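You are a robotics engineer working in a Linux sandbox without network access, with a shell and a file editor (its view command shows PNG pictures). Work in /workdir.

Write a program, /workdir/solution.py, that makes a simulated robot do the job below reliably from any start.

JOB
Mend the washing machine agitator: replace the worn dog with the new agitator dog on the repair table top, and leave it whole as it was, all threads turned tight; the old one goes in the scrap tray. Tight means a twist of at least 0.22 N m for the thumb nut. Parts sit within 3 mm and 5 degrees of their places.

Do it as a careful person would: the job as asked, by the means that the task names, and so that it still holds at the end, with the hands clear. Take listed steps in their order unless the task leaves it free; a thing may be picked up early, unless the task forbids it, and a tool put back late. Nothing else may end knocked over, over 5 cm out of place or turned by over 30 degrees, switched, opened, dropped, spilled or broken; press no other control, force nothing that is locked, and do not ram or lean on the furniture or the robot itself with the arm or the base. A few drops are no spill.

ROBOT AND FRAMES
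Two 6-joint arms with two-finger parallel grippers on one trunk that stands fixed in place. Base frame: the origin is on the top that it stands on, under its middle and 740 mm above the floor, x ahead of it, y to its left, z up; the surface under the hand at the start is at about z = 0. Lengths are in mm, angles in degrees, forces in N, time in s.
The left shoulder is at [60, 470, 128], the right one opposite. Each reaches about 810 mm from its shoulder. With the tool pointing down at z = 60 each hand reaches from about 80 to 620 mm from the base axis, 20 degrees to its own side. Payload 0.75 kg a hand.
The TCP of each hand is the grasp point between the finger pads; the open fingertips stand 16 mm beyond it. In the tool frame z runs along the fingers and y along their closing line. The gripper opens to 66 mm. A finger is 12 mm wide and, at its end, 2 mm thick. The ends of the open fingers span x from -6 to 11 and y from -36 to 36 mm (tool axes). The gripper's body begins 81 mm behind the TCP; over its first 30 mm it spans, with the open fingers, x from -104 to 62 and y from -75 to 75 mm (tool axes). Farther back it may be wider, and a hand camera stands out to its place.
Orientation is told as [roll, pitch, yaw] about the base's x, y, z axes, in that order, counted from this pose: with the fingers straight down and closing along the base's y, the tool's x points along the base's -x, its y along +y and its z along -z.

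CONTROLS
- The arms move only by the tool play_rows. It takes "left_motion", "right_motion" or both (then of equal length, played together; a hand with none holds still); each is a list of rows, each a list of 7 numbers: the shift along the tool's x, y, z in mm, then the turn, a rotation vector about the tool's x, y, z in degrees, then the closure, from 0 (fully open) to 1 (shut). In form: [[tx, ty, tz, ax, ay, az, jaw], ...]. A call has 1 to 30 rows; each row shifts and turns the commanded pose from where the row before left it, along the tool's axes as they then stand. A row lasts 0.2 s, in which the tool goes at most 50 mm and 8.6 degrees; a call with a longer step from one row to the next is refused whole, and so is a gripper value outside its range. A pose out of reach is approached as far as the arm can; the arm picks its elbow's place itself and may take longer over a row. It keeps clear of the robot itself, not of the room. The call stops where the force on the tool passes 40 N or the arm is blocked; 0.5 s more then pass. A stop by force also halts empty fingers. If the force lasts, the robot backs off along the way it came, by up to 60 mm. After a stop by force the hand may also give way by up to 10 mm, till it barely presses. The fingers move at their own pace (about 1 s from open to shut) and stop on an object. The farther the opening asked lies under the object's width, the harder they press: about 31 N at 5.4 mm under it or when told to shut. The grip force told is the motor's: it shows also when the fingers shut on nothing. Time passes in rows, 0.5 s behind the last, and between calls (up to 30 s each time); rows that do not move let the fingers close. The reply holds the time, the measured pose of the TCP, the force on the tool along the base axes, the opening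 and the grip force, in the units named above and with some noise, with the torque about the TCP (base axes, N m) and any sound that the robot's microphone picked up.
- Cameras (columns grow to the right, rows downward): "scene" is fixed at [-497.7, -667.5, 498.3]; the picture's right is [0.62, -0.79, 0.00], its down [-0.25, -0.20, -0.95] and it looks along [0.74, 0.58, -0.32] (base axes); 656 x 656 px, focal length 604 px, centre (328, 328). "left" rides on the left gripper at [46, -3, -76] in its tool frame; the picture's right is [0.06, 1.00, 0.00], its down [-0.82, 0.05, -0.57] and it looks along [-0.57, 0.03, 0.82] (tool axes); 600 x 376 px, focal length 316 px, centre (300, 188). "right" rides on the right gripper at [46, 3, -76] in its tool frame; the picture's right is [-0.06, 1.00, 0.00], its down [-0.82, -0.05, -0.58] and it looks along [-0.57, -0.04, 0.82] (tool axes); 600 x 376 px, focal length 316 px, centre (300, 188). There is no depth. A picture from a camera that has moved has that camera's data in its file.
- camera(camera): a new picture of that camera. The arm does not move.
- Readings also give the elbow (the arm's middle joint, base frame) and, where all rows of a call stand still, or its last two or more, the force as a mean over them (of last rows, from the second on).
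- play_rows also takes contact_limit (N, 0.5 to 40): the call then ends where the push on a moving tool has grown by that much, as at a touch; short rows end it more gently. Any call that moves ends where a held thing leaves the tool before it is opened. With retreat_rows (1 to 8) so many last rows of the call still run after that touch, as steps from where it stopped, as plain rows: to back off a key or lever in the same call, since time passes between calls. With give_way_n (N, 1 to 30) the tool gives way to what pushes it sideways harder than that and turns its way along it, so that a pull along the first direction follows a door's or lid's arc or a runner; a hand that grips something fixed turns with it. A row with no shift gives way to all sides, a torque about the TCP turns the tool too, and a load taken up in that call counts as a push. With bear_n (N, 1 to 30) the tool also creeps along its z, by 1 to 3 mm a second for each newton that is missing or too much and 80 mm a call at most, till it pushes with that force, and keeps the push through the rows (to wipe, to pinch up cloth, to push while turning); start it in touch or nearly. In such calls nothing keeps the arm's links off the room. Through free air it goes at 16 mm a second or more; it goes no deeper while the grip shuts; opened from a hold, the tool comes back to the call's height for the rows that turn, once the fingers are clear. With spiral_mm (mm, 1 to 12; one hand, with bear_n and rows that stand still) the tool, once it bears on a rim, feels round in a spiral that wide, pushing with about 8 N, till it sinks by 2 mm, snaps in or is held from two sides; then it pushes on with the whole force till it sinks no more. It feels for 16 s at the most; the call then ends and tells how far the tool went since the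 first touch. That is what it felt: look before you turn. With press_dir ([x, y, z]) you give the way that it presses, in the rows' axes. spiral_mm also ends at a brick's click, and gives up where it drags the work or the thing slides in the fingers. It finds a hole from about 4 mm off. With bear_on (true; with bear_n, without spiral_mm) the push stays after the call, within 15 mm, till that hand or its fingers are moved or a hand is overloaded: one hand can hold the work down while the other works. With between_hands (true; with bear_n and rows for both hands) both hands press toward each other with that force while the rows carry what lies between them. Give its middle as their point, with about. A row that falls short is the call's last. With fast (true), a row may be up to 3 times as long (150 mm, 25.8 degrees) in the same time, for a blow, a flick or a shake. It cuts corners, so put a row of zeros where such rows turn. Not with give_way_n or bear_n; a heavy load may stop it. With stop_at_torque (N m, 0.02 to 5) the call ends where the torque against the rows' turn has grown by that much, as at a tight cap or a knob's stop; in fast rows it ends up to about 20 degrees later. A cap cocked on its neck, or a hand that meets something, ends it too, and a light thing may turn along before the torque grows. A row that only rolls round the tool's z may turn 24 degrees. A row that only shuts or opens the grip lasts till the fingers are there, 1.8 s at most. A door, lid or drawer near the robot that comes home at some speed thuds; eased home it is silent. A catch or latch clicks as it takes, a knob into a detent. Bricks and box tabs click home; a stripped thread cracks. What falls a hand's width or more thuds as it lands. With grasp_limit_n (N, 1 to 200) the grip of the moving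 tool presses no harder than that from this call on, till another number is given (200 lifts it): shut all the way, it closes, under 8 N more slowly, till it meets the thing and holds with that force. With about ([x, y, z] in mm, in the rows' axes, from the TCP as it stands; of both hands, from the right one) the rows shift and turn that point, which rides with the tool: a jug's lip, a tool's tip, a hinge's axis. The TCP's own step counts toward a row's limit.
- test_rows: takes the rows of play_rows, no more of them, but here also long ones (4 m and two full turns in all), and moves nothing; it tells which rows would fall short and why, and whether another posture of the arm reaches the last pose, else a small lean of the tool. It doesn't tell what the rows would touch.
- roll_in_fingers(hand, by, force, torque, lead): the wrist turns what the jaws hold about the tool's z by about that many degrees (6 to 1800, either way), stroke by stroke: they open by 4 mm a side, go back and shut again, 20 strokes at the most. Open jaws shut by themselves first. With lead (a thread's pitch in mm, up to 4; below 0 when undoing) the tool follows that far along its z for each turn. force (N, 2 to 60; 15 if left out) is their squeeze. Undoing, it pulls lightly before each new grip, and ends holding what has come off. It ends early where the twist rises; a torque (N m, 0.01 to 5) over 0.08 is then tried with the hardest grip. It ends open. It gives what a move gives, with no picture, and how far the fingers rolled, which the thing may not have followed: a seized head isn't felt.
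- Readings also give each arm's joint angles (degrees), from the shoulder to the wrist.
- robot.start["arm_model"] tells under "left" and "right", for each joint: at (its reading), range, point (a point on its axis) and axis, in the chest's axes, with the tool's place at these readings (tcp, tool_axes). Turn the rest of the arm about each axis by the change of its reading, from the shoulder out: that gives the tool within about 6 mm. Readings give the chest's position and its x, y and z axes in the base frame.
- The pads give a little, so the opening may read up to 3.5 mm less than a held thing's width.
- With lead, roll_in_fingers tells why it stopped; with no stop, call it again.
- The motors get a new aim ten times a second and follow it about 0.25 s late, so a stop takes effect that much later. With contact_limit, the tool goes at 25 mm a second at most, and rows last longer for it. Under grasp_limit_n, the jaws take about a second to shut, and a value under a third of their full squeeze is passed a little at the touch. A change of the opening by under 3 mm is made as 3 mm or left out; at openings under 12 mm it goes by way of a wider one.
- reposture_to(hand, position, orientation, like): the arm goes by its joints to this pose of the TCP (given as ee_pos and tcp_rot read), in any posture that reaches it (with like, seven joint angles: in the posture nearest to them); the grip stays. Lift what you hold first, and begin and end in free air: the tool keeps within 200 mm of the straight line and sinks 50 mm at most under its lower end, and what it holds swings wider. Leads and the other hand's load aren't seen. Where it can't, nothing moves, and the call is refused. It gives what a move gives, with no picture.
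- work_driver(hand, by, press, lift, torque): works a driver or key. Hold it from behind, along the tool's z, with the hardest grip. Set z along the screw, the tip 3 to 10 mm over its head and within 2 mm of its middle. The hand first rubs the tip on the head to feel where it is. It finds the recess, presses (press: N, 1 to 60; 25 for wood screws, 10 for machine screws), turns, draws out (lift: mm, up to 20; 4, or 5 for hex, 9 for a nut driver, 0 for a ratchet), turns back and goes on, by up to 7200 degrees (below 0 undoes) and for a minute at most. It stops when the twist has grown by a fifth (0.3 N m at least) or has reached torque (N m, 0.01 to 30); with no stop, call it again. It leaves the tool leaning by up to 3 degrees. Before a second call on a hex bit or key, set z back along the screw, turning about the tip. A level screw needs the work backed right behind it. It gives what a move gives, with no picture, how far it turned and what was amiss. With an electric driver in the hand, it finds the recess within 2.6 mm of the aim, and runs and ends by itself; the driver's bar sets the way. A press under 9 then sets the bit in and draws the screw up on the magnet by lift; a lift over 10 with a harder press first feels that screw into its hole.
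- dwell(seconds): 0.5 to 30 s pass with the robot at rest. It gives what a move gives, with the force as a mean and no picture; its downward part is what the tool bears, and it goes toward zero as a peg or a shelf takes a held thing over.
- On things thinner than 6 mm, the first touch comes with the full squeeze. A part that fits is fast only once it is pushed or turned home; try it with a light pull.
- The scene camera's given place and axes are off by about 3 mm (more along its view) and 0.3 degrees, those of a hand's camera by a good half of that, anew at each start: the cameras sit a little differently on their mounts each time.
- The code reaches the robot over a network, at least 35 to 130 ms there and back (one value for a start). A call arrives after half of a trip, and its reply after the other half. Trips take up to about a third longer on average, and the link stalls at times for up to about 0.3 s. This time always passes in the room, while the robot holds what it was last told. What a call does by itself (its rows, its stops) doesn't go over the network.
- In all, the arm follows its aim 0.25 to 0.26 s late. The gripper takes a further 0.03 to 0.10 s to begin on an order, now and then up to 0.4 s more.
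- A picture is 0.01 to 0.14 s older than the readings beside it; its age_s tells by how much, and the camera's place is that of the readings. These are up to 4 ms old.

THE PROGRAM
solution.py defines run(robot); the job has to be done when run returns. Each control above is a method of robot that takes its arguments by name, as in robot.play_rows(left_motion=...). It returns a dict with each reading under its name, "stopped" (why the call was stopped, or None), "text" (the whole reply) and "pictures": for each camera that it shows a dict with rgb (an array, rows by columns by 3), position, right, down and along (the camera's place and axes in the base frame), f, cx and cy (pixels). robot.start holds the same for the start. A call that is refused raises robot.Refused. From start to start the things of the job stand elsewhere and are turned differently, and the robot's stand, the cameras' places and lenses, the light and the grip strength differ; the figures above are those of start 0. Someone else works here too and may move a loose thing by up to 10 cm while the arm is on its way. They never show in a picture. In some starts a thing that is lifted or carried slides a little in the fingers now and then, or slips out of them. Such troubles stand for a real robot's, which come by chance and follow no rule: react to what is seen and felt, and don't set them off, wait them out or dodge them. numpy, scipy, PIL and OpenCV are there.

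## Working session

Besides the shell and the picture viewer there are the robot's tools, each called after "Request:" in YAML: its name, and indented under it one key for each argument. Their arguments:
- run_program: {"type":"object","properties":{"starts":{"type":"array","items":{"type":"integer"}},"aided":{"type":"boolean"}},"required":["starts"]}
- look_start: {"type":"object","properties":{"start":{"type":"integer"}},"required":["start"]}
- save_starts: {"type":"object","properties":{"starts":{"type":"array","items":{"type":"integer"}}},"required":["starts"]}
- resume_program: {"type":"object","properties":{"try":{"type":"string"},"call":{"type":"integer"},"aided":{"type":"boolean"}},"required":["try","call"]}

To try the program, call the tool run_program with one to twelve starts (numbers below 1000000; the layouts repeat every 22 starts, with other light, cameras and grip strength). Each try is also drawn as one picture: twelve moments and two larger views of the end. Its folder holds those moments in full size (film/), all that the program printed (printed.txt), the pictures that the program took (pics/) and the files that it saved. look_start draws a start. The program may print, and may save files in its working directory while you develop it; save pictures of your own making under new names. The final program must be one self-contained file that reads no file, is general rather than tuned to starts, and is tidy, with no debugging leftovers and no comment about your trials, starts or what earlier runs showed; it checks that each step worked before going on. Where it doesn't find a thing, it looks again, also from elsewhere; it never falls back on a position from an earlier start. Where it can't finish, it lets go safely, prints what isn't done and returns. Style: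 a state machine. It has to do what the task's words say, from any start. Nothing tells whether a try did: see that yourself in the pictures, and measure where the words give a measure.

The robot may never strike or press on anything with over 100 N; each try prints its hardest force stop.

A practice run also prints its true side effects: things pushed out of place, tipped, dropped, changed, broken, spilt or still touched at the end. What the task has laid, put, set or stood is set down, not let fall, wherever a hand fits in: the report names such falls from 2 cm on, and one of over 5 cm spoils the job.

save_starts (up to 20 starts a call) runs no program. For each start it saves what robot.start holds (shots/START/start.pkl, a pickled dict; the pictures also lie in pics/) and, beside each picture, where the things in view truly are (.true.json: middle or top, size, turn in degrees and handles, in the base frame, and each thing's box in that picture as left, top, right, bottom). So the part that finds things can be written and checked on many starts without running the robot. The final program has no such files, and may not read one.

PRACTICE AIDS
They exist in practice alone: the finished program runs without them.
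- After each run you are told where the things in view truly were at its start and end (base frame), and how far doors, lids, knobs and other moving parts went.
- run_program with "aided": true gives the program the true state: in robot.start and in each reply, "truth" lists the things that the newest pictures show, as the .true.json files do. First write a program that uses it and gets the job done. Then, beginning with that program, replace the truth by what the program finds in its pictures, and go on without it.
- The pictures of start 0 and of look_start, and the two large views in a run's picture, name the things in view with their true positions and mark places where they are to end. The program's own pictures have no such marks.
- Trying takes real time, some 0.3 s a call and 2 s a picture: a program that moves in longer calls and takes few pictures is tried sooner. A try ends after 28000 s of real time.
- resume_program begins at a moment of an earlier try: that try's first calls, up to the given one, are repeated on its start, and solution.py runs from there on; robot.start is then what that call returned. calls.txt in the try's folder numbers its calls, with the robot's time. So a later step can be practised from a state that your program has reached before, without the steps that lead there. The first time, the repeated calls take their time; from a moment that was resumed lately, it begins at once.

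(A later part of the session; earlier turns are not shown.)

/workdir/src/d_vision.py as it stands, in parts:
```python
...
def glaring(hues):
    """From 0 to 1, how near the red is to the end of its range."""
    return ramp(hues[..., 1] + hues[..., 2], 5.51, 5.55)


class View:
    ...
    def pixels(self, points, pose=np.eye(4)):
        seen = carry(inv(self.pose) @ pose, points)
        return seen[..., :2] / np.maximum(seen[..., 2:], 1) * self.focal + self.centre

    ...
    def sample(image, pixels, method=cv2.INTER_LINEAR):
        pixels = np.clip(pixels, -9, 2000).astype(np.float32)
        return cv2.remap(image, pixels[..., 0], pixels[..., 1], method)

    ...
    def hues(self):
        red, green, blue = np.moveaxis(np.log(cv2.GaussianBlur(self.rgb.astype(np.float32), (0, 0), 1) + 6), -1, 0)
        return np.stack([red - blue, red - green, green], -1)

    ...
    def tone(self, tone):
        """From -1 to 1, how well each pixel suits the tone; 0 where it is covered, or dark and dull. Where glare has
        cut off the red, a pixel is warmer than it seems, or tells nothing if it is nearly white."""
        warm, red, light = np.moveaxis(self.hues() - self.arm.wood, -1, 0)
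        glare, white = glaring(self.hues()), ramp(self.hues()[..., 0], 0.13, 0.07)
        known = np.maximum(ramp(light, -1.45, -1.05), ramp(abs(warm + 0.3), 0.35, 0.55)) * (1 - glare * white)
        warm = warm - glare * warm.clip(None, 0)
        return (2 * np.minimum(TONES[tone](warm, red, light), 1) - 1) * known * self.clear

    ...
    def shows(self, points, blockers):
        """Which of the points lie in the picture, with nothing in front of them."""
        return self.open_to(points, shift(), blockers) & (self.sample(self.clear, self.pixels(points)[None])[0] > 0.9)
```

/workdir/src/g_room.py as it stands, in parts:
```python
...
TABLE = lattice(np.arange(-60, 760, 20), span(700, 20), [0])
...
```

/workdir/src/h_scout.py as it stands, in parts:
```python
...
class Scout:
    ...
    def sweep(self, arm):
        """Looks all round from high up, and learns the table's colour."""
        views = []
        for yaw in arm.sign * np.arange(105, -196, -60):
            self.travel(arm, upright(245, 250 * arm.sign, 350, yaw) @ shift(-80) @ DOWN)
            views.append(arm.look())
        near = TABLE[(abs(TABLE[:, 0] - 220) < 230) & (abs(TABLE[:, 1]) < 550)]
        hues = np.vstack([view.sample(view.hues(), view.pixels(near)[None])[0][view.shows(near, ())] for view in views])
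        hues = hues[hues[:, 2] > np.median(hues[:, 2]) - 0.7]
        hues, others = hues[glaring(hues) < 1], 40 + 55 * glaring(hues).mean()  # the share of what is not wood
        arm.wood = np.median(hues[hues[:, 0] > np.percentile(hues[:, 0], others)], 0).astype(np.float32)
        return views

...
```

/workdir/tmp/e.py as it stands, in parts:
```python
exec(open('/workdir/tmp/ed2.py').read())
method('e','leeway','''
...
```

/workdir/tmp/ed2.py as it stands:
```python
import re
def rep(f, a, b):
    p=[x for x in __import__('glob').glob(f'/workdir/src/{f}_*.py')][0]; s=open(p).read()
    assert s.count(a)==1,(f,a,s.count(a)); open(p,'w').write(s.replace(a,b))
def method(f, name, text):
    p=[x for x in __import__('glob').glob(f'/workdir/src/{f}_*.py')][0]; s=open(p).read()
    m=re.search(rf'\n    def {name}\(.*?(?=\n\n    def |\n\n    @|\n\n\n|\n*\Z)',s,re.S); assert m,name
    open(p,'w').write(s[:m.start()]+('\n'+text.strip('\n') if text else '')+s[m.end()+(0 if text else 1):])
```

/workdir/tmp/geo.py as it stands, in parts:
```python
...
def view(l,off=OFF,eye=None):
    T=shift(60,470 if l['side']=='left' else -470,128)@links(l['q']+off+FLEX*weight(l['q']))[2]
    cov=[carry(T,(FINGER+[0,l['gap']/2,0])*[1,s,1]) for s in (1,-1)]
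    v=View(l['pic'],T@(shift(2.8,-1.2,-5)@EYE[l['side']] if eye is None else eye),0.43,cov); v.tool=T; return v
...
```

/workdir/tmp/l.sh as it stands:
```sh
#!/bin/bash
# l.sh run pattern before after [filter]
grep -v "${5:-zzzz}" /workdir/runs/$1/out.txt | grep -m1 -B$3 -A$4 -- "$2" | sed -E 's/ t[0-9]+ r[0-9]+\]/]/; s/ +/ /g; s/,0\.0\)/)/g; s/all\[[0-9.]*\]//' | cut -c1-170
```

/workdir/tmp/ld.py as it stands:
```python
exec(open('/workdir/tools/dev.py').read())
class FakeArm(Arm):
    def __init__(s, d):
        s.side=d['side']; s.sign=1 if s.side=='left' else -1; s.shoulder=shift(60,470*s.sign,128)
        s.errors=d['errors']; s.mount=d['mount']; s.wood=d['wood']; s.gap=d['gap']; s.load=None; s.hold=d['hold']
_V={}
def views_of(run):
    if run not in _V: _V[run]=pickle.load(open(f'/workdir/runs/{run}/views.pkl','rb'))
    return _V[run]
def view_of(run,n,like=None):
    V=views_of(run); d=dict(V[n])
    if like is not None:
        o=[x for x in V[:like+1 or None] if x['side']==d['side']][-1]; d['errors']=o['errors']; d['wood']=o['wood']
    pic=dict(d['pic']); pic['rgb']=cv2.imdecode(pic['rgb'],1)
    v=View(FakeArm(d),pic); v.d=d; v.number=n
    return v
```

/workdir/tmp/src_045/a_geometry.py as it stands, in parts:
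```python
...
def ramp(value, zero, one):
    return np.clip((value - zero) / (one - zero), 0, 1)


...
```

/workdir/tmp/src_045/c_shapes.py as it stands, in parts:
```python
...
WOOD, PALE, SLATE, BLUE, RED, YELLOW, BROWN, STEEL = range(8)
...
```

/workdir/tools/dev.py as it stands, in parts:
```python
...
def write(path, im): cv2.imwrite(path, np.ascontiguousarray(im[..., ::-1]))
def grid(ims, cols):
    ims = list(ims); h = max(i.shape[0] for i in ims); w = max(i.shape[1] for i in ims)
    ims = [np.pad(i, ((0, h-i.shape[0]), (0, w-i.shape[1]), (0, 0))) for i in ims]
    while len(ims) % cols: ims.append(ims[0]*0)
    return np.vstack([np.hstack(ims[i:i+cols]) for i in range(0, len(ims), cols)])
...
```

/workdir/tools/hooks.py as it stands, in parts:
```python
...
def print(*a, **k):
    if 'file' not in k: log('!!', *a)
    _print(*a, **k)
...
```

```bash
cd /workdir && cat > tmp/k9.py <<'E'
exec(open('/workdir/tmp/ld.py').read())
run='063_start478'; V=views_of(run); ims=[]
print({d['side']:d['wood'] for d in V[:20]})
for n in (3,54,55):
    v=view_of(run,n,55); ims+=[v.rgb[::-1,::-1],np.dstack([(v.tone(t)*127+128) for t in (WOOD,PALE,BLUE)]).astype('uint8')[::-1,::-1]]
    h=v.hues()-v.arm.wood
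    ims+=[cv2.applyColorMap(np.clip(h[...,0]*300+160,0,255).astype('uint8'),cv2.COLORMAP_JET)[::-1,::-1,::-1]]
write('/workdir/tmp/m.png',grid(ims,3))
E
python3 tmp/k9.py; grep "sight  agitator" runs/063_start478/out.txt | head -22 | sed -E 's/.* (#[0-9]+ e\S+ c\S+).*/\1/' | tr '\n' ' '
```

```text
{'left': array([0.65, 0.36, 5.  ], dtype=float32), 'right': array([0.24, 0.08, 5.03], dtype=float32)}
#23 e0.98 c0.33 #24 e0.90 c0.33 #28 e0.82 c0.46 #29 e0.86 c0.36 #30 e0.86 c0.53 #37 e0.81 c0.20 #38 e0.78 c0.32 #39 e0.80 c0.31 #40 e0.84 c0.41 #41 e0.79 c0.33 #42 e0.80 c0.37 #43 e0.82 c0.35 #44 e0.83 c0.31 #45 e0.80 c0.35 #49 e0.92 c0.29 #50 e0.95 c0.29 #54 e0.68 c-0.23 #55 e0.63 c-0.55 #56 e0.21 c0.29 #57 e0.21 c0.30 #58 e0.27 c0.23 #59 e0.27 c0.39 
```

View /workdir/tmp/m.png

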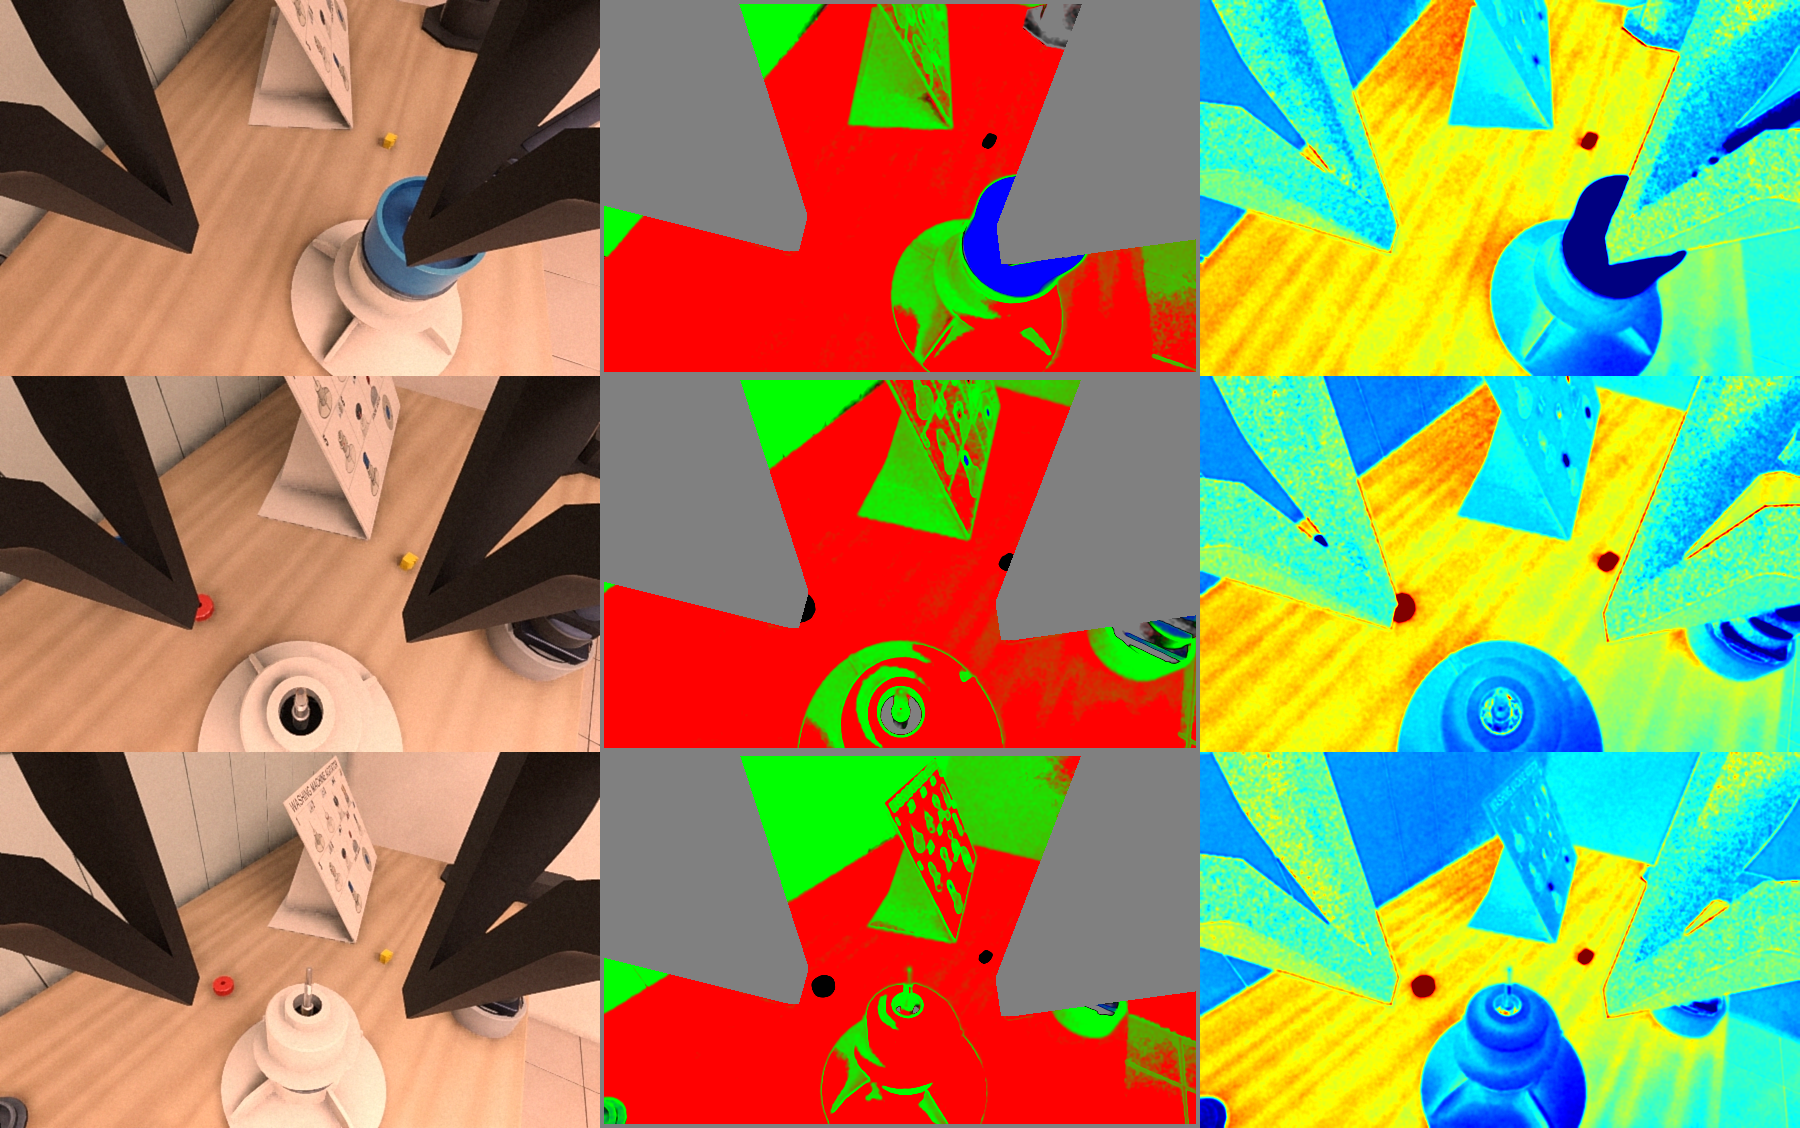

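```bash
cd /workdir && cat > tmp/e1.py <<'E'
exec(open('/workdir/tmp/ed2.py').read())
rep('d','''    """From 0 to 1, how near the red is to the end of its range."""
    return ramp(hues[..., 1] + hues[..., 2], 5.51, 5.55)''','''    """From 0 to 1, how near both red and green are to the end of their range."""
    return ramp(hues[..., 1].clip(None, 0) + hues[..., 2], 5.51, 5.55)''')
rep('d','''Where glare has
        cut off the red, a pixel is warmer than it seems, or tells nothing if it is nearly white."""''','''In glare a pixel
        is warmer than it seems, or tells nothing if it is nearly white."""''')
E
python3 tmp/e1.py; cat > tmp/k9.py <<'E'
exec(open('/workdir/tmp/ld.py').read())
def woodof(views):
    near = TABLE[(abs(TABLE[:, 0] - 220) < 230) & (abs(TABLE[:, 1]) < 550)]
    hues = np.vstack([view.sample(view.hues(), view.pixels(near)[None])[0][view.shows(near, ())] for view in views])
    hues = hues[hues[:, 2] > np.median(hues[:, 2]) - 0.7]
    hues, others = hues[glaring(hues) < 1], 40 + 55 * glaring(hues).mean()
    return np.median(hues[hues[:, 0] > np.percentile(hues[:, 0], others)], 0).astype(np.float32),others
ims=[]
for run in ('063_start478','063_start300','063_start451','063_start491','063_start454'):
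    for k in (0,6):
        w,o=woodof([view_of(run,n,30) for n in range(k,k+6)]); print(run,k,w,round(o),view_of(run,k,30).arm.wood)
        if k==0:
            v=view_of(run,54 if '478' in run else 4,55); v.arm.wood=w
            ims+=[v.rgb[::-1,::-1],np.dstack([(v.tone(t)*127+128) for t in (WOOD,PALE,BLUE)]).astype('uint8')[::-1,::-1]]
write('/workdir/tmp/m.png',cv2.resize(grid(ims,4),None,fx=.6,fy=.6))
E
python3 tmp/k9.py;  tmp/l.sh 063_start300 '!!' 3 75 'fly\|settle\|grip\|recover\|STATE' | cut -c1-150
```

```text
063_start478 0 [0.65 0.35 5.  ] 40 [0.65 0.36 5.  ]
063_start478 6 [0.24 0.09 5.02] 40 [0.24 0.08 5.03]
063_start300 0 [0.33 0.09 5.42] 80 [0.35 0.1  5.3 ]
063_start300 6 [0.45 0.16 4.96] 40 [0.45 0.16 4.96]
063_start451 0 [0.25 0.09 5.3 ] 40 [0.26 0.09 5.29]
063_start451 6 [0.29 0.11 5.13] 40 [0.29 0.11 5.14]
063_start491 0 [0.45 0.16 5.32] 43 [0.46 0.16 5.3 ]
063_start491 6 [0.41 0.14 5.14] 42 [0.41 0.14 5.14]
063_start454 0 [0.37 0.1  5.09] 40 [0.37 0.1  5.09]
063_start454 6 [0.44 0.13 5.07] 41 [0.44 0.13 5.07]
[333] pull 25.0 -> True F -3.9 (188.3,198.3,144.7|-34.0,0.5)
[336] behold worn dog change [-0.07 0.21 -0.04 0.11 -0.15 0.37] hold [-1.46 0.21 26.43] (188.2,197.1,221.2|145.7,0.5) T(184,194,220|145,0) #63 e0.76 c
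[339] sight scrap tray (228.4,462.2,1.9|84.6) 14.0 180.0 -> False (228.4,462.2,1.9|84.6) T(229,458,0|-96,0) #64 e0.51 c0.02 
[339] !! While trying to put the worn dog in the scrap tray: the scrap tray is not where it was.
[339] set_down left (215.0,600.0,0.0|-120.0)
[341] behold worn dog change [-0.89 0.08 1.14 -0.29 -0.85 -0.07] hold [-2.35 0.3 27.57] (214.2,599.0,35.8|-120.1,1.0) T(217,593,37|-121,1) #65 e0.71 c
[351] lower (214.3,598.3,12.6|60.3,1.0) 3.0 -> 13.7 at (214.4,598.0,26.3|60.3,0.7) F 18.8
[351] release left
[355] sight worn dog (215.3,599.8,-1.3|-120.0) 14.0 180.0 -> True (215.8,599.6,-1.2|-120.7) T(219,595,0|-120,0) #66 e0.76 c0.17 all[0.76, 0.52]
[357] locate scrap tray
[359] sight scrap tray (228.4,462.2,0.0|84.6) 44.5 -> True (228.3,460.5,-1.8|84.3) T(229,458,0|-96,0) #67 e0.82 c0.25 
[359] locate worn dog
[361] sight worn dog (216.1,600.1,0.0|-120.7) 18.0 -> False (215.8,599.6,-1.2|-120.7) T(219,595,0|-120,0) #68 e0.78 c-0.23 all[0.78, 0.57]
[377] sight worn dog (220.0,608.0,0.0|-120.7) 18.0 -> True (215.4,599.3,-0.2|-117.0) T(219,595,0|-120,0) #75 e0.77 c-0.15 all[0.77, 0.47]
[377] scrap_dog 
[377] approach worn dog 
[380] sight worn dog (215.4,599.3,-0.2|-117.0) 14.0 180.0 -> False (215.4,599.3,-0.2|-117.0) T(219,595,0|-120,0) #76 e0.66 c-0.23 all[0.66, 0.45]
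[380] !! While trying to put the worn dog in the scrap tray: the worn dog is not where it was.
[383] locate worn dog
[385] sight worn dog (215.7,599.9,0.0|-117.0) 18.0 -> True (214.9,599.1,-0.2|-119.9) T(219,595,0|-120,0) #77 e0.81 c-0.34 all[0.81, 0.55]
[385] scrap_dog 
[385] approach worn dog 
[388] sight worn dog (214.9,599.1,-0.2|-119.9) 14.0 180.0 -> False (214.9,599.1,-0.2|-119.9) T(219,595,0|-120,0) #78 e0.69 c-0.33 all[0.69, 0.46]
[388] !! While trying to put the worn dog in the scrap tray: the worn dog is not where it was.
[391] locate worn dog
[393] sight worn dog (215.2,599.6,0.0|-119.9) 18.0 -> True (215.2,599.1,-0.1|-120.0) T(219,595,0|-120,0) #79 e0.86 c-0.39 all[0.86, 0.44]
[393] scrap_dog 
[393] approach worn dog 
[396] sight worn dog (215.2,599.1,-0.1|-120.0) 14.0 180.0 -> False (215.2,599.1,-0.1|-120.0) T(219,595,0|-120,0) #80 e0.69 c-0.25 all[0.69, 0.46]
[396] !! While trying to put the worn dog in the scrap tray: the worn dog is not where it was.
[399] locate worn dog
[401] sight worn dog (215.5,599.7,0.0|-120.0) 18.0 -> True (214.9,599.2,0.1|-120.0) T(219,595,0|-120,0) #81 e0.84 c-0.11 all[0.84, 0.43]
[401] scrap_dog 
[401] approach worn dog 
[404] sight worn dog (214.9,599.2,0.1|-120.0) 14.0 180.0 -> False (214.9,599.2,0.1|-120.0) T(219,595,0|-120,0) #82 e0.66 c-0.21 all[0.66, 0.5]
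[404] !! While trying to put the worn dog in the scrap tray: the worn dog is not where it was.
[407] locate worn dog
[409] sight worn dog (215.2,599.8,0.0|-120.0) 18.0 -> True (214.9,599.2,-0.2|-120.3) T(219,595,0|-120,0) #83 e0.86 c-0.28 all[0.86, 0.38]
[409] scrap_dog 
[409] approach worn dog 
[412] sight worn dog (214.9,599.2,-0.2|-120.3) 14.0 180.0 -> True (215.1,599.1,1.8|-120.4) T(219,595,0|-120,0) #84 e0.69 c-0.03 all[0.69, 0.48]
[418] lower (216.3,601.1,30.0|59.6,15.0) 7.0 -> 0.6 at (215.0,600.2,30.6|59.6,15.0) F 2.1
[419] sight worn dog (215.1,599.1,1.8|-120.4) 14.0 4.0 -> True (215.5,599.2,1.4|-119.9) T(219,595,0|-120,0) #85 e0.70 c0.19 all[0.7, 0.7]
[425] lift left
[427] pull 25.0 -> True F -3.9 (215.8,599.6,35.9|59.9,14.9)
[430] behold worn dog change [ 0.4 0.08 -0.63 0.04 -1.26 0.55] hold [-6.29 0.08 27.41] (214.8,598.4,37.1|-120.6,1.3) T(218,594,35|-121,0) #86 e0.75 c0
[432] sight scrap tray (228.3,460.5,-1.8|84.3) 14.0 180.0 -> True (225.3,462.5,-4.9|84.4) T(229,458,0|-96,0) #87 e0.82 c0.12 
[432] set_down left (225.3,462.5,-0.9|174.4)
[434] behold worn dog change [ 0.22 -0.06 -0.31 0.03 0.63 0.13] hold [-6.07 0.01 27.1 ] (223.7,461.0,35.5|174.0,0.7) T(225,457,32|174,1) #88 e0.72 c0.
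[441] lower (226.8,462.2,11.8|-5.0,15.6) 3.0 -> 22.3 at (225.6,462.8,34.1|-5.3,15.4) F 15.9
[441] release left
[445] sight worn dog (224.3,463.0,6.4|174.1) 14.0 180.0 -> True (224.2,463.2,6.6|173.8) T(225,459,4|174,0) #89 e0.73 c-0.11 all[0.73, 0.61]
[445] put_on new dog
[449] sight agitator (211.9,181.7,0.9|145.9) 14.0 180.0 -> True (212.0,182.4,0.6|145.5) T(209,178,0|-125,0) #90 e0.74 c0.34 
[449] sight agitator (212.0,182.4,0.6|145.5) 6.0 -> True (212.0,182.3,0.4|145.5) T(209,178,0|-125,0) #90 e0.73 c0.34 all[0.73, 0.73]
[451] sight agitator (212.0,182.3,0.4|145.5) 14.0 180.0 -> True (212.1,181.6,-0.3|145.6) T(209,178,0|-125,0) #91 e0.72 c0.41 
[451] approach new dog 
[456] sight new dog (163.5,-61.6,0.2|-133.0) 14.0 180.0 -> True (161.1,-60.5,-2.4|-133.4) T(161,-62,0|-134,0) #92 e0.80 c0.76 all[0.8, 0.5, 0.38, 0.41
[461] lower (162.8,-62.1,25.8|136.6,15.0) 7.0 -> 1.1 at (163.0,-61.5,27.0|136.5,15.0) F 2.7
[462] sight new dog (161.1,-60.5,-2.4|-133.4) 14.0 4.0 -> True (161.1,-60.6,-1.3|-134.4) T(161,-62,0|-134,0) #93 e0.78 c0.63 all[0.78, 0.78]
[464] lift right
[466] pull 25.0 -> True F -3.9 (161.6,-61.1,33.0|135.7,15.3)
[469] behold new dog change [-1.12 0.36 1.31 0.15 1.19 -0.71] hold [ 4.82 0.36 28.94] (160.5,-61.1,30.9|-133.7,0.9) T(162,-62,33|-134,0) #94 e0.76 c0.
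[469] set_down right (220.0,0.0,0.0|-120.0)
[471] behold new dog change [-0.01 0.01 -0.13 0. -0.16 0.11] hold [ 4.81 0.37 28.81] (222.0,-1.6,35.5|-120.2,0.2) T(224,-2,38|-121,1) #95 e0.79 c0.32 
[481] lower (223.1,-1.2,14.0|149.5,16.0) 3.0 -> 12.7 at (223.7,0.2,26.7|149.6,16.1) F 8.6
[481] release right
[485] sight new dog (220.6,1.6,-2.3|-119.8) 14.0 180.0 -> True (222.0,1.3,-3.0|-119.8) T(222,0,0|-120,0) #96 e0.83 c0.78 all[0.83, 0.55, 0.6, 0.35]
[485] approach new dog 
[490] sight new dog (222.0,1.3,-3.0|-119.8) 14.0 180.0 -> True (227.4,3.7,-0.4|-119.2) T(222,0,0|-120,0) #97 e0.88 c0.86 all[0.88, 0.5, 0.48, 0.44]
[495] lower (227.4,3.7,26.6|60.8) 7.0 -> 0.7 at (226.2,4.3,27.4|60.9,0.4) F 1.8
[496] sight new dog (227.4,3.7,-0.4|-119.2) 14.0 4.0 -> True (227.5,3.6,0.4|-119.7) T(222,0,0|-120,0) #98 e0.73 c0.84 all[0.73, 0.73]
[499] lift left
[501] pull 25.0 -> True F -3.7 (227.0,3.0,34.2|60.9,0.8)
[504] behold new dog change [-0.29 0.05 1.12 -0.13 -0.17 -0.29] hold [-0.84 0.05 27.62] (226.6,7.9,33.1|-119.0,0.2) T(221,3,34|-120,0) #99 e0.70 c0.49
[504] insert left new dog 2.7
[507] behold new dog change [ 1.38 -0.19 -2.25 0.41 0.22 0.44] hold [ 0.54 -0.14 25.37] (187.5,197.2,223.7|145.0,0.4) T(184,194,222|144,1) #100 e0.58 
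[509] sight agitator (212.1,181.6,-0.3|145.6) 14.0 0.0 -> True (211.8,181.4,0.6|145.6) T(209,178,0|-125,0) #101 e0.66 c0.08 all[0.66, 0.66]
[510] behold new dog change [ 0.19 -0.03 -0.45 0.03 0.61 0.21] hold [ 0.73 -0.17 24.93] (190.1,199.1,122.1|145.7,0.7) T(188,196,120|145,1) #102 e0.69 
```

View /workdir/tmp/m.png

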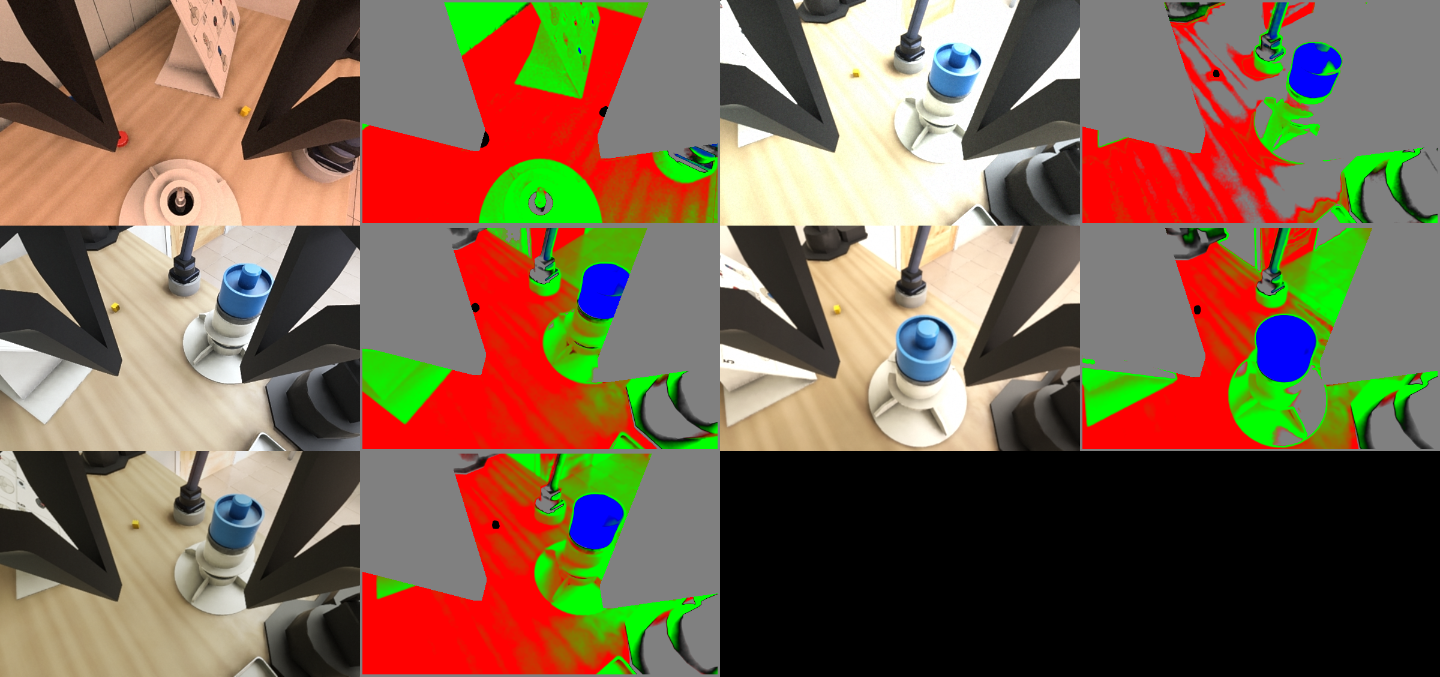

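```bash
cd /workdir && cat > tmp/e1.py <<'E'
exec(open('/workdir/tmp/ed2.py').read())
rep('h','''        hues, others = hues[glaring(hues) < 1], 40 + 55 * glaring(hues).mean()  # the share of what is not wood
        arm.wood = np.median(hues[hues[:, 0] > np.percentile(hues[:, 0], others)], 0).astype(np.float32)
''','''        hues, glare = hues[glaring(hues) < 1], glaring(hues).mean()  # in glare, only the shaded wood shows its hue
        hues = hues[hues[:, 0] > np.percentile(hues[:, 0], 40 + 55 * glare)]
        arm.wood = np.float32(np.median(hues, 0) + [0, 0, 0.3 * glare])
''')
E
python3 tmp/e1.py; rm -rf tmp/src_063; cp -r src tmp/src_063; cat tmp/slips.py; python3 tmp/slips.py | cut -c1-200; cat tools/drop.py
```

```text
import glob,re
for f in sorted(glob.glob('/workdir/runs/0*/out.txt')):
    L=open(f).read().split('\n')
    for k,l in enumerate(L):
        m=re.search(r'to (.*): the (.*) has left the fingers',l)
        if m and not any('DROP' in x for x in L[k-3:k]):
            ctx=[x for x in L[:k] if re.search(r'\] +(lift|set_down|insert|slide|approach|turn_nut|behold|fly|lower|pull|press_cup) ',x)][-1]
            nxt=[re.search(r'T\(.*?\)',x) for x in L[k:k+40] if re.search(rf'(sight|gauge) +{m[2]}',x)]
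            print(f.split('/')[-2],m[1][:22],'|',m[2],'|',re.sub(r' +',' ',ctx.split(']',1)[1])[:70],'|',[n[0] for n in nxt if n][:1])
030_start12 take off the cup | cup |  set_down left (415.0,450.0,0.0|120.0,0.0) | ['T(124,246,-6|-140,90)']
033_start1 take off the cup | cup |  pull 25.0 -> True F -3.4 (141.2,232.7,241.1|-119.8,15.0) | ['T(142,231,163|-85,0)']
033_start2 take off the sleeve | sleeve |  set_down right (415.0,-225.0,0.0|-0.0,0.0) | ['T(413,-220,0|-89,0)']
034_start16 take off the retainer | retainer |  set_down left (490.0,525.0,0.0|120.0,0.0) | ['T(486,457,0|30,0)']
035_start16 take off the cup | cup |  set_down left (415.0,600.0,0.0|60.0,0.0) | ['T(443,513,0|-24,0)']
035_start2 unscrew the nut | nut |  set_down right (190.0,-600.0,0.0|60.0,0.0) | ['T(197,-593,0|-102,0)']
036_start1 take off the cup | cup |  set_down left (515.0,600.0,0.0|180.0,0.0) | ['T(442,435,0|38,0)']
036_start19 unscrew the nut | nut |  behold nut change [ 0.32 0.37 -1.55 -0.42 0.15 -0. ] hold [ 0.5 0.37  | ['T(232,-310,0|-90,180)']
052_start16 take off the sleeve | sleeve |  set_down left (422.0,354.8,67.0|-60.0,73.0) | ['T(393,323,0|-17,0)']
054_start305 put on the retainer | retainer |  insert right retainer 2.7 | ['T(265,-403,0|-150,0)']
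054_start309 take off the cup | cup |  set_down left (515.0,225.0,0.0|120.0,0.0) | ['T(118,214,141|-76,29)']
054_start311 take off the retainer | retainer |  pull 25.0 -> True F -3.3 (203.7,186.8,188.1|-59.8,0.1) | ['T(204,183,156|-106,0)']
063_start436 put the worn dog in th | worn dog |  behold worn dog change [-0.21 -0.11 0.03 0.14 -0.82 0.01] hold [-0.91 | ['T(292,-38,-3|-74,67)']
DROPS = {2:{'sleeve':'tip'},16:{'sleeve':'tip'},5:{'sleeve':'tip'},8:{'sleeve':'tip'}}
WAYS = {0:['sleeve'],1:['sleeve','cup'],3:['sleeve','nut'],4:['cup','sleeve'],6:['retainer','sleeve'],7:['retainer','cup'],9:['cup','retainer'],10:['sleeve','retainer']}
def start_number(robot):
    best = None
    for n in range(22):
        d = pickle.load(open(f'/workdir/shots/{n}/start.pkl', 'rb'))
        e = sum(norm(np.subtract(d[k], robot.start[k])) for k in ('left_ee_pos', 'right_ee_pos')) + norm(np.subtract(d['pictures']['scene']['position'], robot.start['pictures']['scene']['position']))
        if best is None or e < best[0]: best = (e, n)
    return best[1]
def drop(self, arm):
    if 'start' not in _D: _D['start'] = start_number(arm.robot); _D['todo'] = list(DROPS.get(_D['start'], ())); log('start number', _D['start'])
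    part = arm.load
    if part.name not in _D['todo']: return
    if DROPS[_D['start']][part.name] == 'tip': return 'tip'
    _D['todo'].remove(part.name); rng = np.random.default_rng(_D['start'] + len(part.name))
    spots, cramped = self.room.spots(part); spots = spots[cramped < 1]
    c = shift(z=part.grip * 0.45)
    poses = shift(z=part.radius + 35) @ spots @ turn(2, rng.uniform(0, 60)) @ turn(1, DROPS[_D['start']][part.name]) @ inv(c)
    tools = poses @ inv(arm.hold); e = self.room.effort(arm, tools, arm.gap, part) + rng.uniform(0, 4, len(tools)) + apart(tools, arm.pose) / 150
    for i in np.argsort(e)[:5]:
        try: self.travel(arm, tools[i]); break
        except Blocked: pass
    log('DROP', part.name, P(arm.pose @ arm.hold))
    arm.robot.play_rows(**{arm.side + '_motion': [[0, 0, 0, 0, 0, 0, 0.]]}); arm.send(arm.command[None])
_D = {}
_set_down, _insert = Fitter.set_down, Fitter.insert
def set_down(self, arm, place):
    how, part = drop(self, arm), arm.load
    _set_down(self, arm, place)
    if how == 'tip':
        _D['todo'].remove(part.name); spots, cr = self.room.spots(part, 45); log('DROP tip', part.name)
        plan = functools.partial(self.room.plan, self.arms, part, spots @ part.flanks[0], cr * 3 + apart(spots, part.pose) / 200)
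        _set_down(self, self.take(part, plan), plan().goal)
        raise Lost(part, 'was tipped by the hook')
def insert(self, arm, part, high): drop(self, arm); return _insert(self, arm, part, high)
Fitter.set_down, Fitter.insert = set_down, insert
wrap(Fitter, 'stand_up')

_fly = Scout.fly
def fly(self, arm, goal):
    if 'start' not in _D: _D['start'] = start_number(arm.robot); _D['todo'] = list(DROPS.get(_D['start'], ())); log('start number', _D['start'])
    todo = _D.setdefault('ways', list(WAYS.get(_D['start'], ())))
    if arm.load and arm.load.name in todo:
        todo.remove(arm.load.name); rng = np.random.default_rng(_D['start'] * 7 + len(arm.load.name))
        path = np.vstack(self.room.route(arm, goal)); k = max(1, int(len(path) * rng.uniform(0.15, 0.8)))
        commands = links(path[:k + 2] + SAG * weight(path[:k + 2]))[2]
        arm.send(commands[:k - 1]) if k > 1 else None
        log('DROP way', arm.load.name, P(arm.pose @ arm.hold), k, len(path))
        rows = [[*s.tolist(), max(0., 1 - (arm.gap + 8) / 66)] for s in untwist(inv(np.array([arm.command, *commands[k - 1:-1]])) @ commands[k - 1:])]
        arm.closure = rows[0][-1]; arm.send(commands[k - 1:]); arm.closure = 1.; arm.send(arm.command[None])
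    _fly(self, arm, goal)
Scout.fly = fly
STOP = 'DOG_OUT'
```

```bash
cd /workdir && tmp/l.sh 054_start309 '!!' 5 16 'settle'; ls runs/054_start309/snap*; python3 - <<'E'
exec(open('/workdir/tmp/ld.py').read())
V=views_of('054_start309')
ns=[i for i,d in enumerate(V) if d['call']>77][:6]; print([(n,V[n]['call']) for n in ns])
write('/workdir/tmp/m.png',grid([view_of('054_start309',n).rgb[::-1,::-1] for n in ns],3))
E
```

```text
[73] pull 25.0 -> True F -3.4 (139.3,230.6,243.4|-150.4,14.8)
[76] behold cup change [-0.18 0.51 0.68 -0.79 -0.31 0.01] hold [16.74 0.51 71.39] (137.9,227.3,221.1|-0.1,0.2) T(143,228,221|-90,1) #26 e0.87 c0.60 
[76] set_down left (515.0,225.0,0.0|120.0)
[77] >> heard: thud
[77] >> stopped in row 6 (left hand): the held thing left the tool; the commanded pose is now the measured one
[77] !! While trying to take off the cup: the cup has left the fingers.
[77] recover 
[78] grip 12.0 -> 11.9 (139.5,228.0,350.6|-150.0,0.1)
[79] grip 66.0 -> 65.6 (139.6,228.1,350.6|-150.0,0.1)
[80] grip 66.0 -> 66.0 (260.0,-470.3,360.3|-0.2,0.5)
[80] mounted cup
[81] fly left (165.5,249.8,356.8|-140.0) -> miss [ 0.59 1.01 -0.06] q [-65. -16. 82. -0. 113. 75.]
[82] sight agitator (137.2,230.1,-0.1|0.0) 20.0 -> False (137.2,230.1,-0.1|0.0) T(142,232,0|-90,0) #27 e0.36 c0.54 
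[83] fly left (148.7,243.7,359.0|40.0,15.0) -> miss [ 0.68 -0.27 -1.69] q [ -57. -19. 86. -16. 110. -104.]
[84] sight agitator (137.2,230.1,-0.1|0.0) 20.0 -> True (136.0,229.4,-0.9|0.0) T(142,232,0|-90,0) #28 e0.53 c0.51 
[84] gauge cup -> None seat 161.0 T(118,214,141|-76,29) #28 e0.36 c0.47 
[85] fly left (260.0,470.0,360.0|-0.0) -> miss [ 1.28 -1.19 -0.38] q [ -1. -24. 88. -0. 115. -1.]
[86] fly right (173.0,36.1,374.6|100.0,30.0) -> miss [-0.71 -0.97 1.76] q [ 72. 27. 27. 14. 100. -24.]
[87] sight agitator (136.0,229.4,-0.9|0.0) 20.0 -> True (137.1,231.8,-0.8|0.0) T(142,232,0|-90,0) #29 e0.42 c0.24 
[87] gauge cup -> None seat 161.0 T(118,214,141|-76,29) #29 e0.33 c0.49 
[87] locate cup
[88] fly right (260.0,-470.0,360.0|-0.0) -> miss [ 0.77 1. -1.23] q [ -0. -24. 88. 1. 117. -1.]
runs/054_start309/snap_0_CALIBRATE.pkl
runs/054_start309/snap_47_SURVEY.pkl
runs/054_start309/snap_56_CUP_OFF.pkl
[(27, 82), (28, 84), (29, 87), (30, 90), (31, 93), (32, 95)]
```

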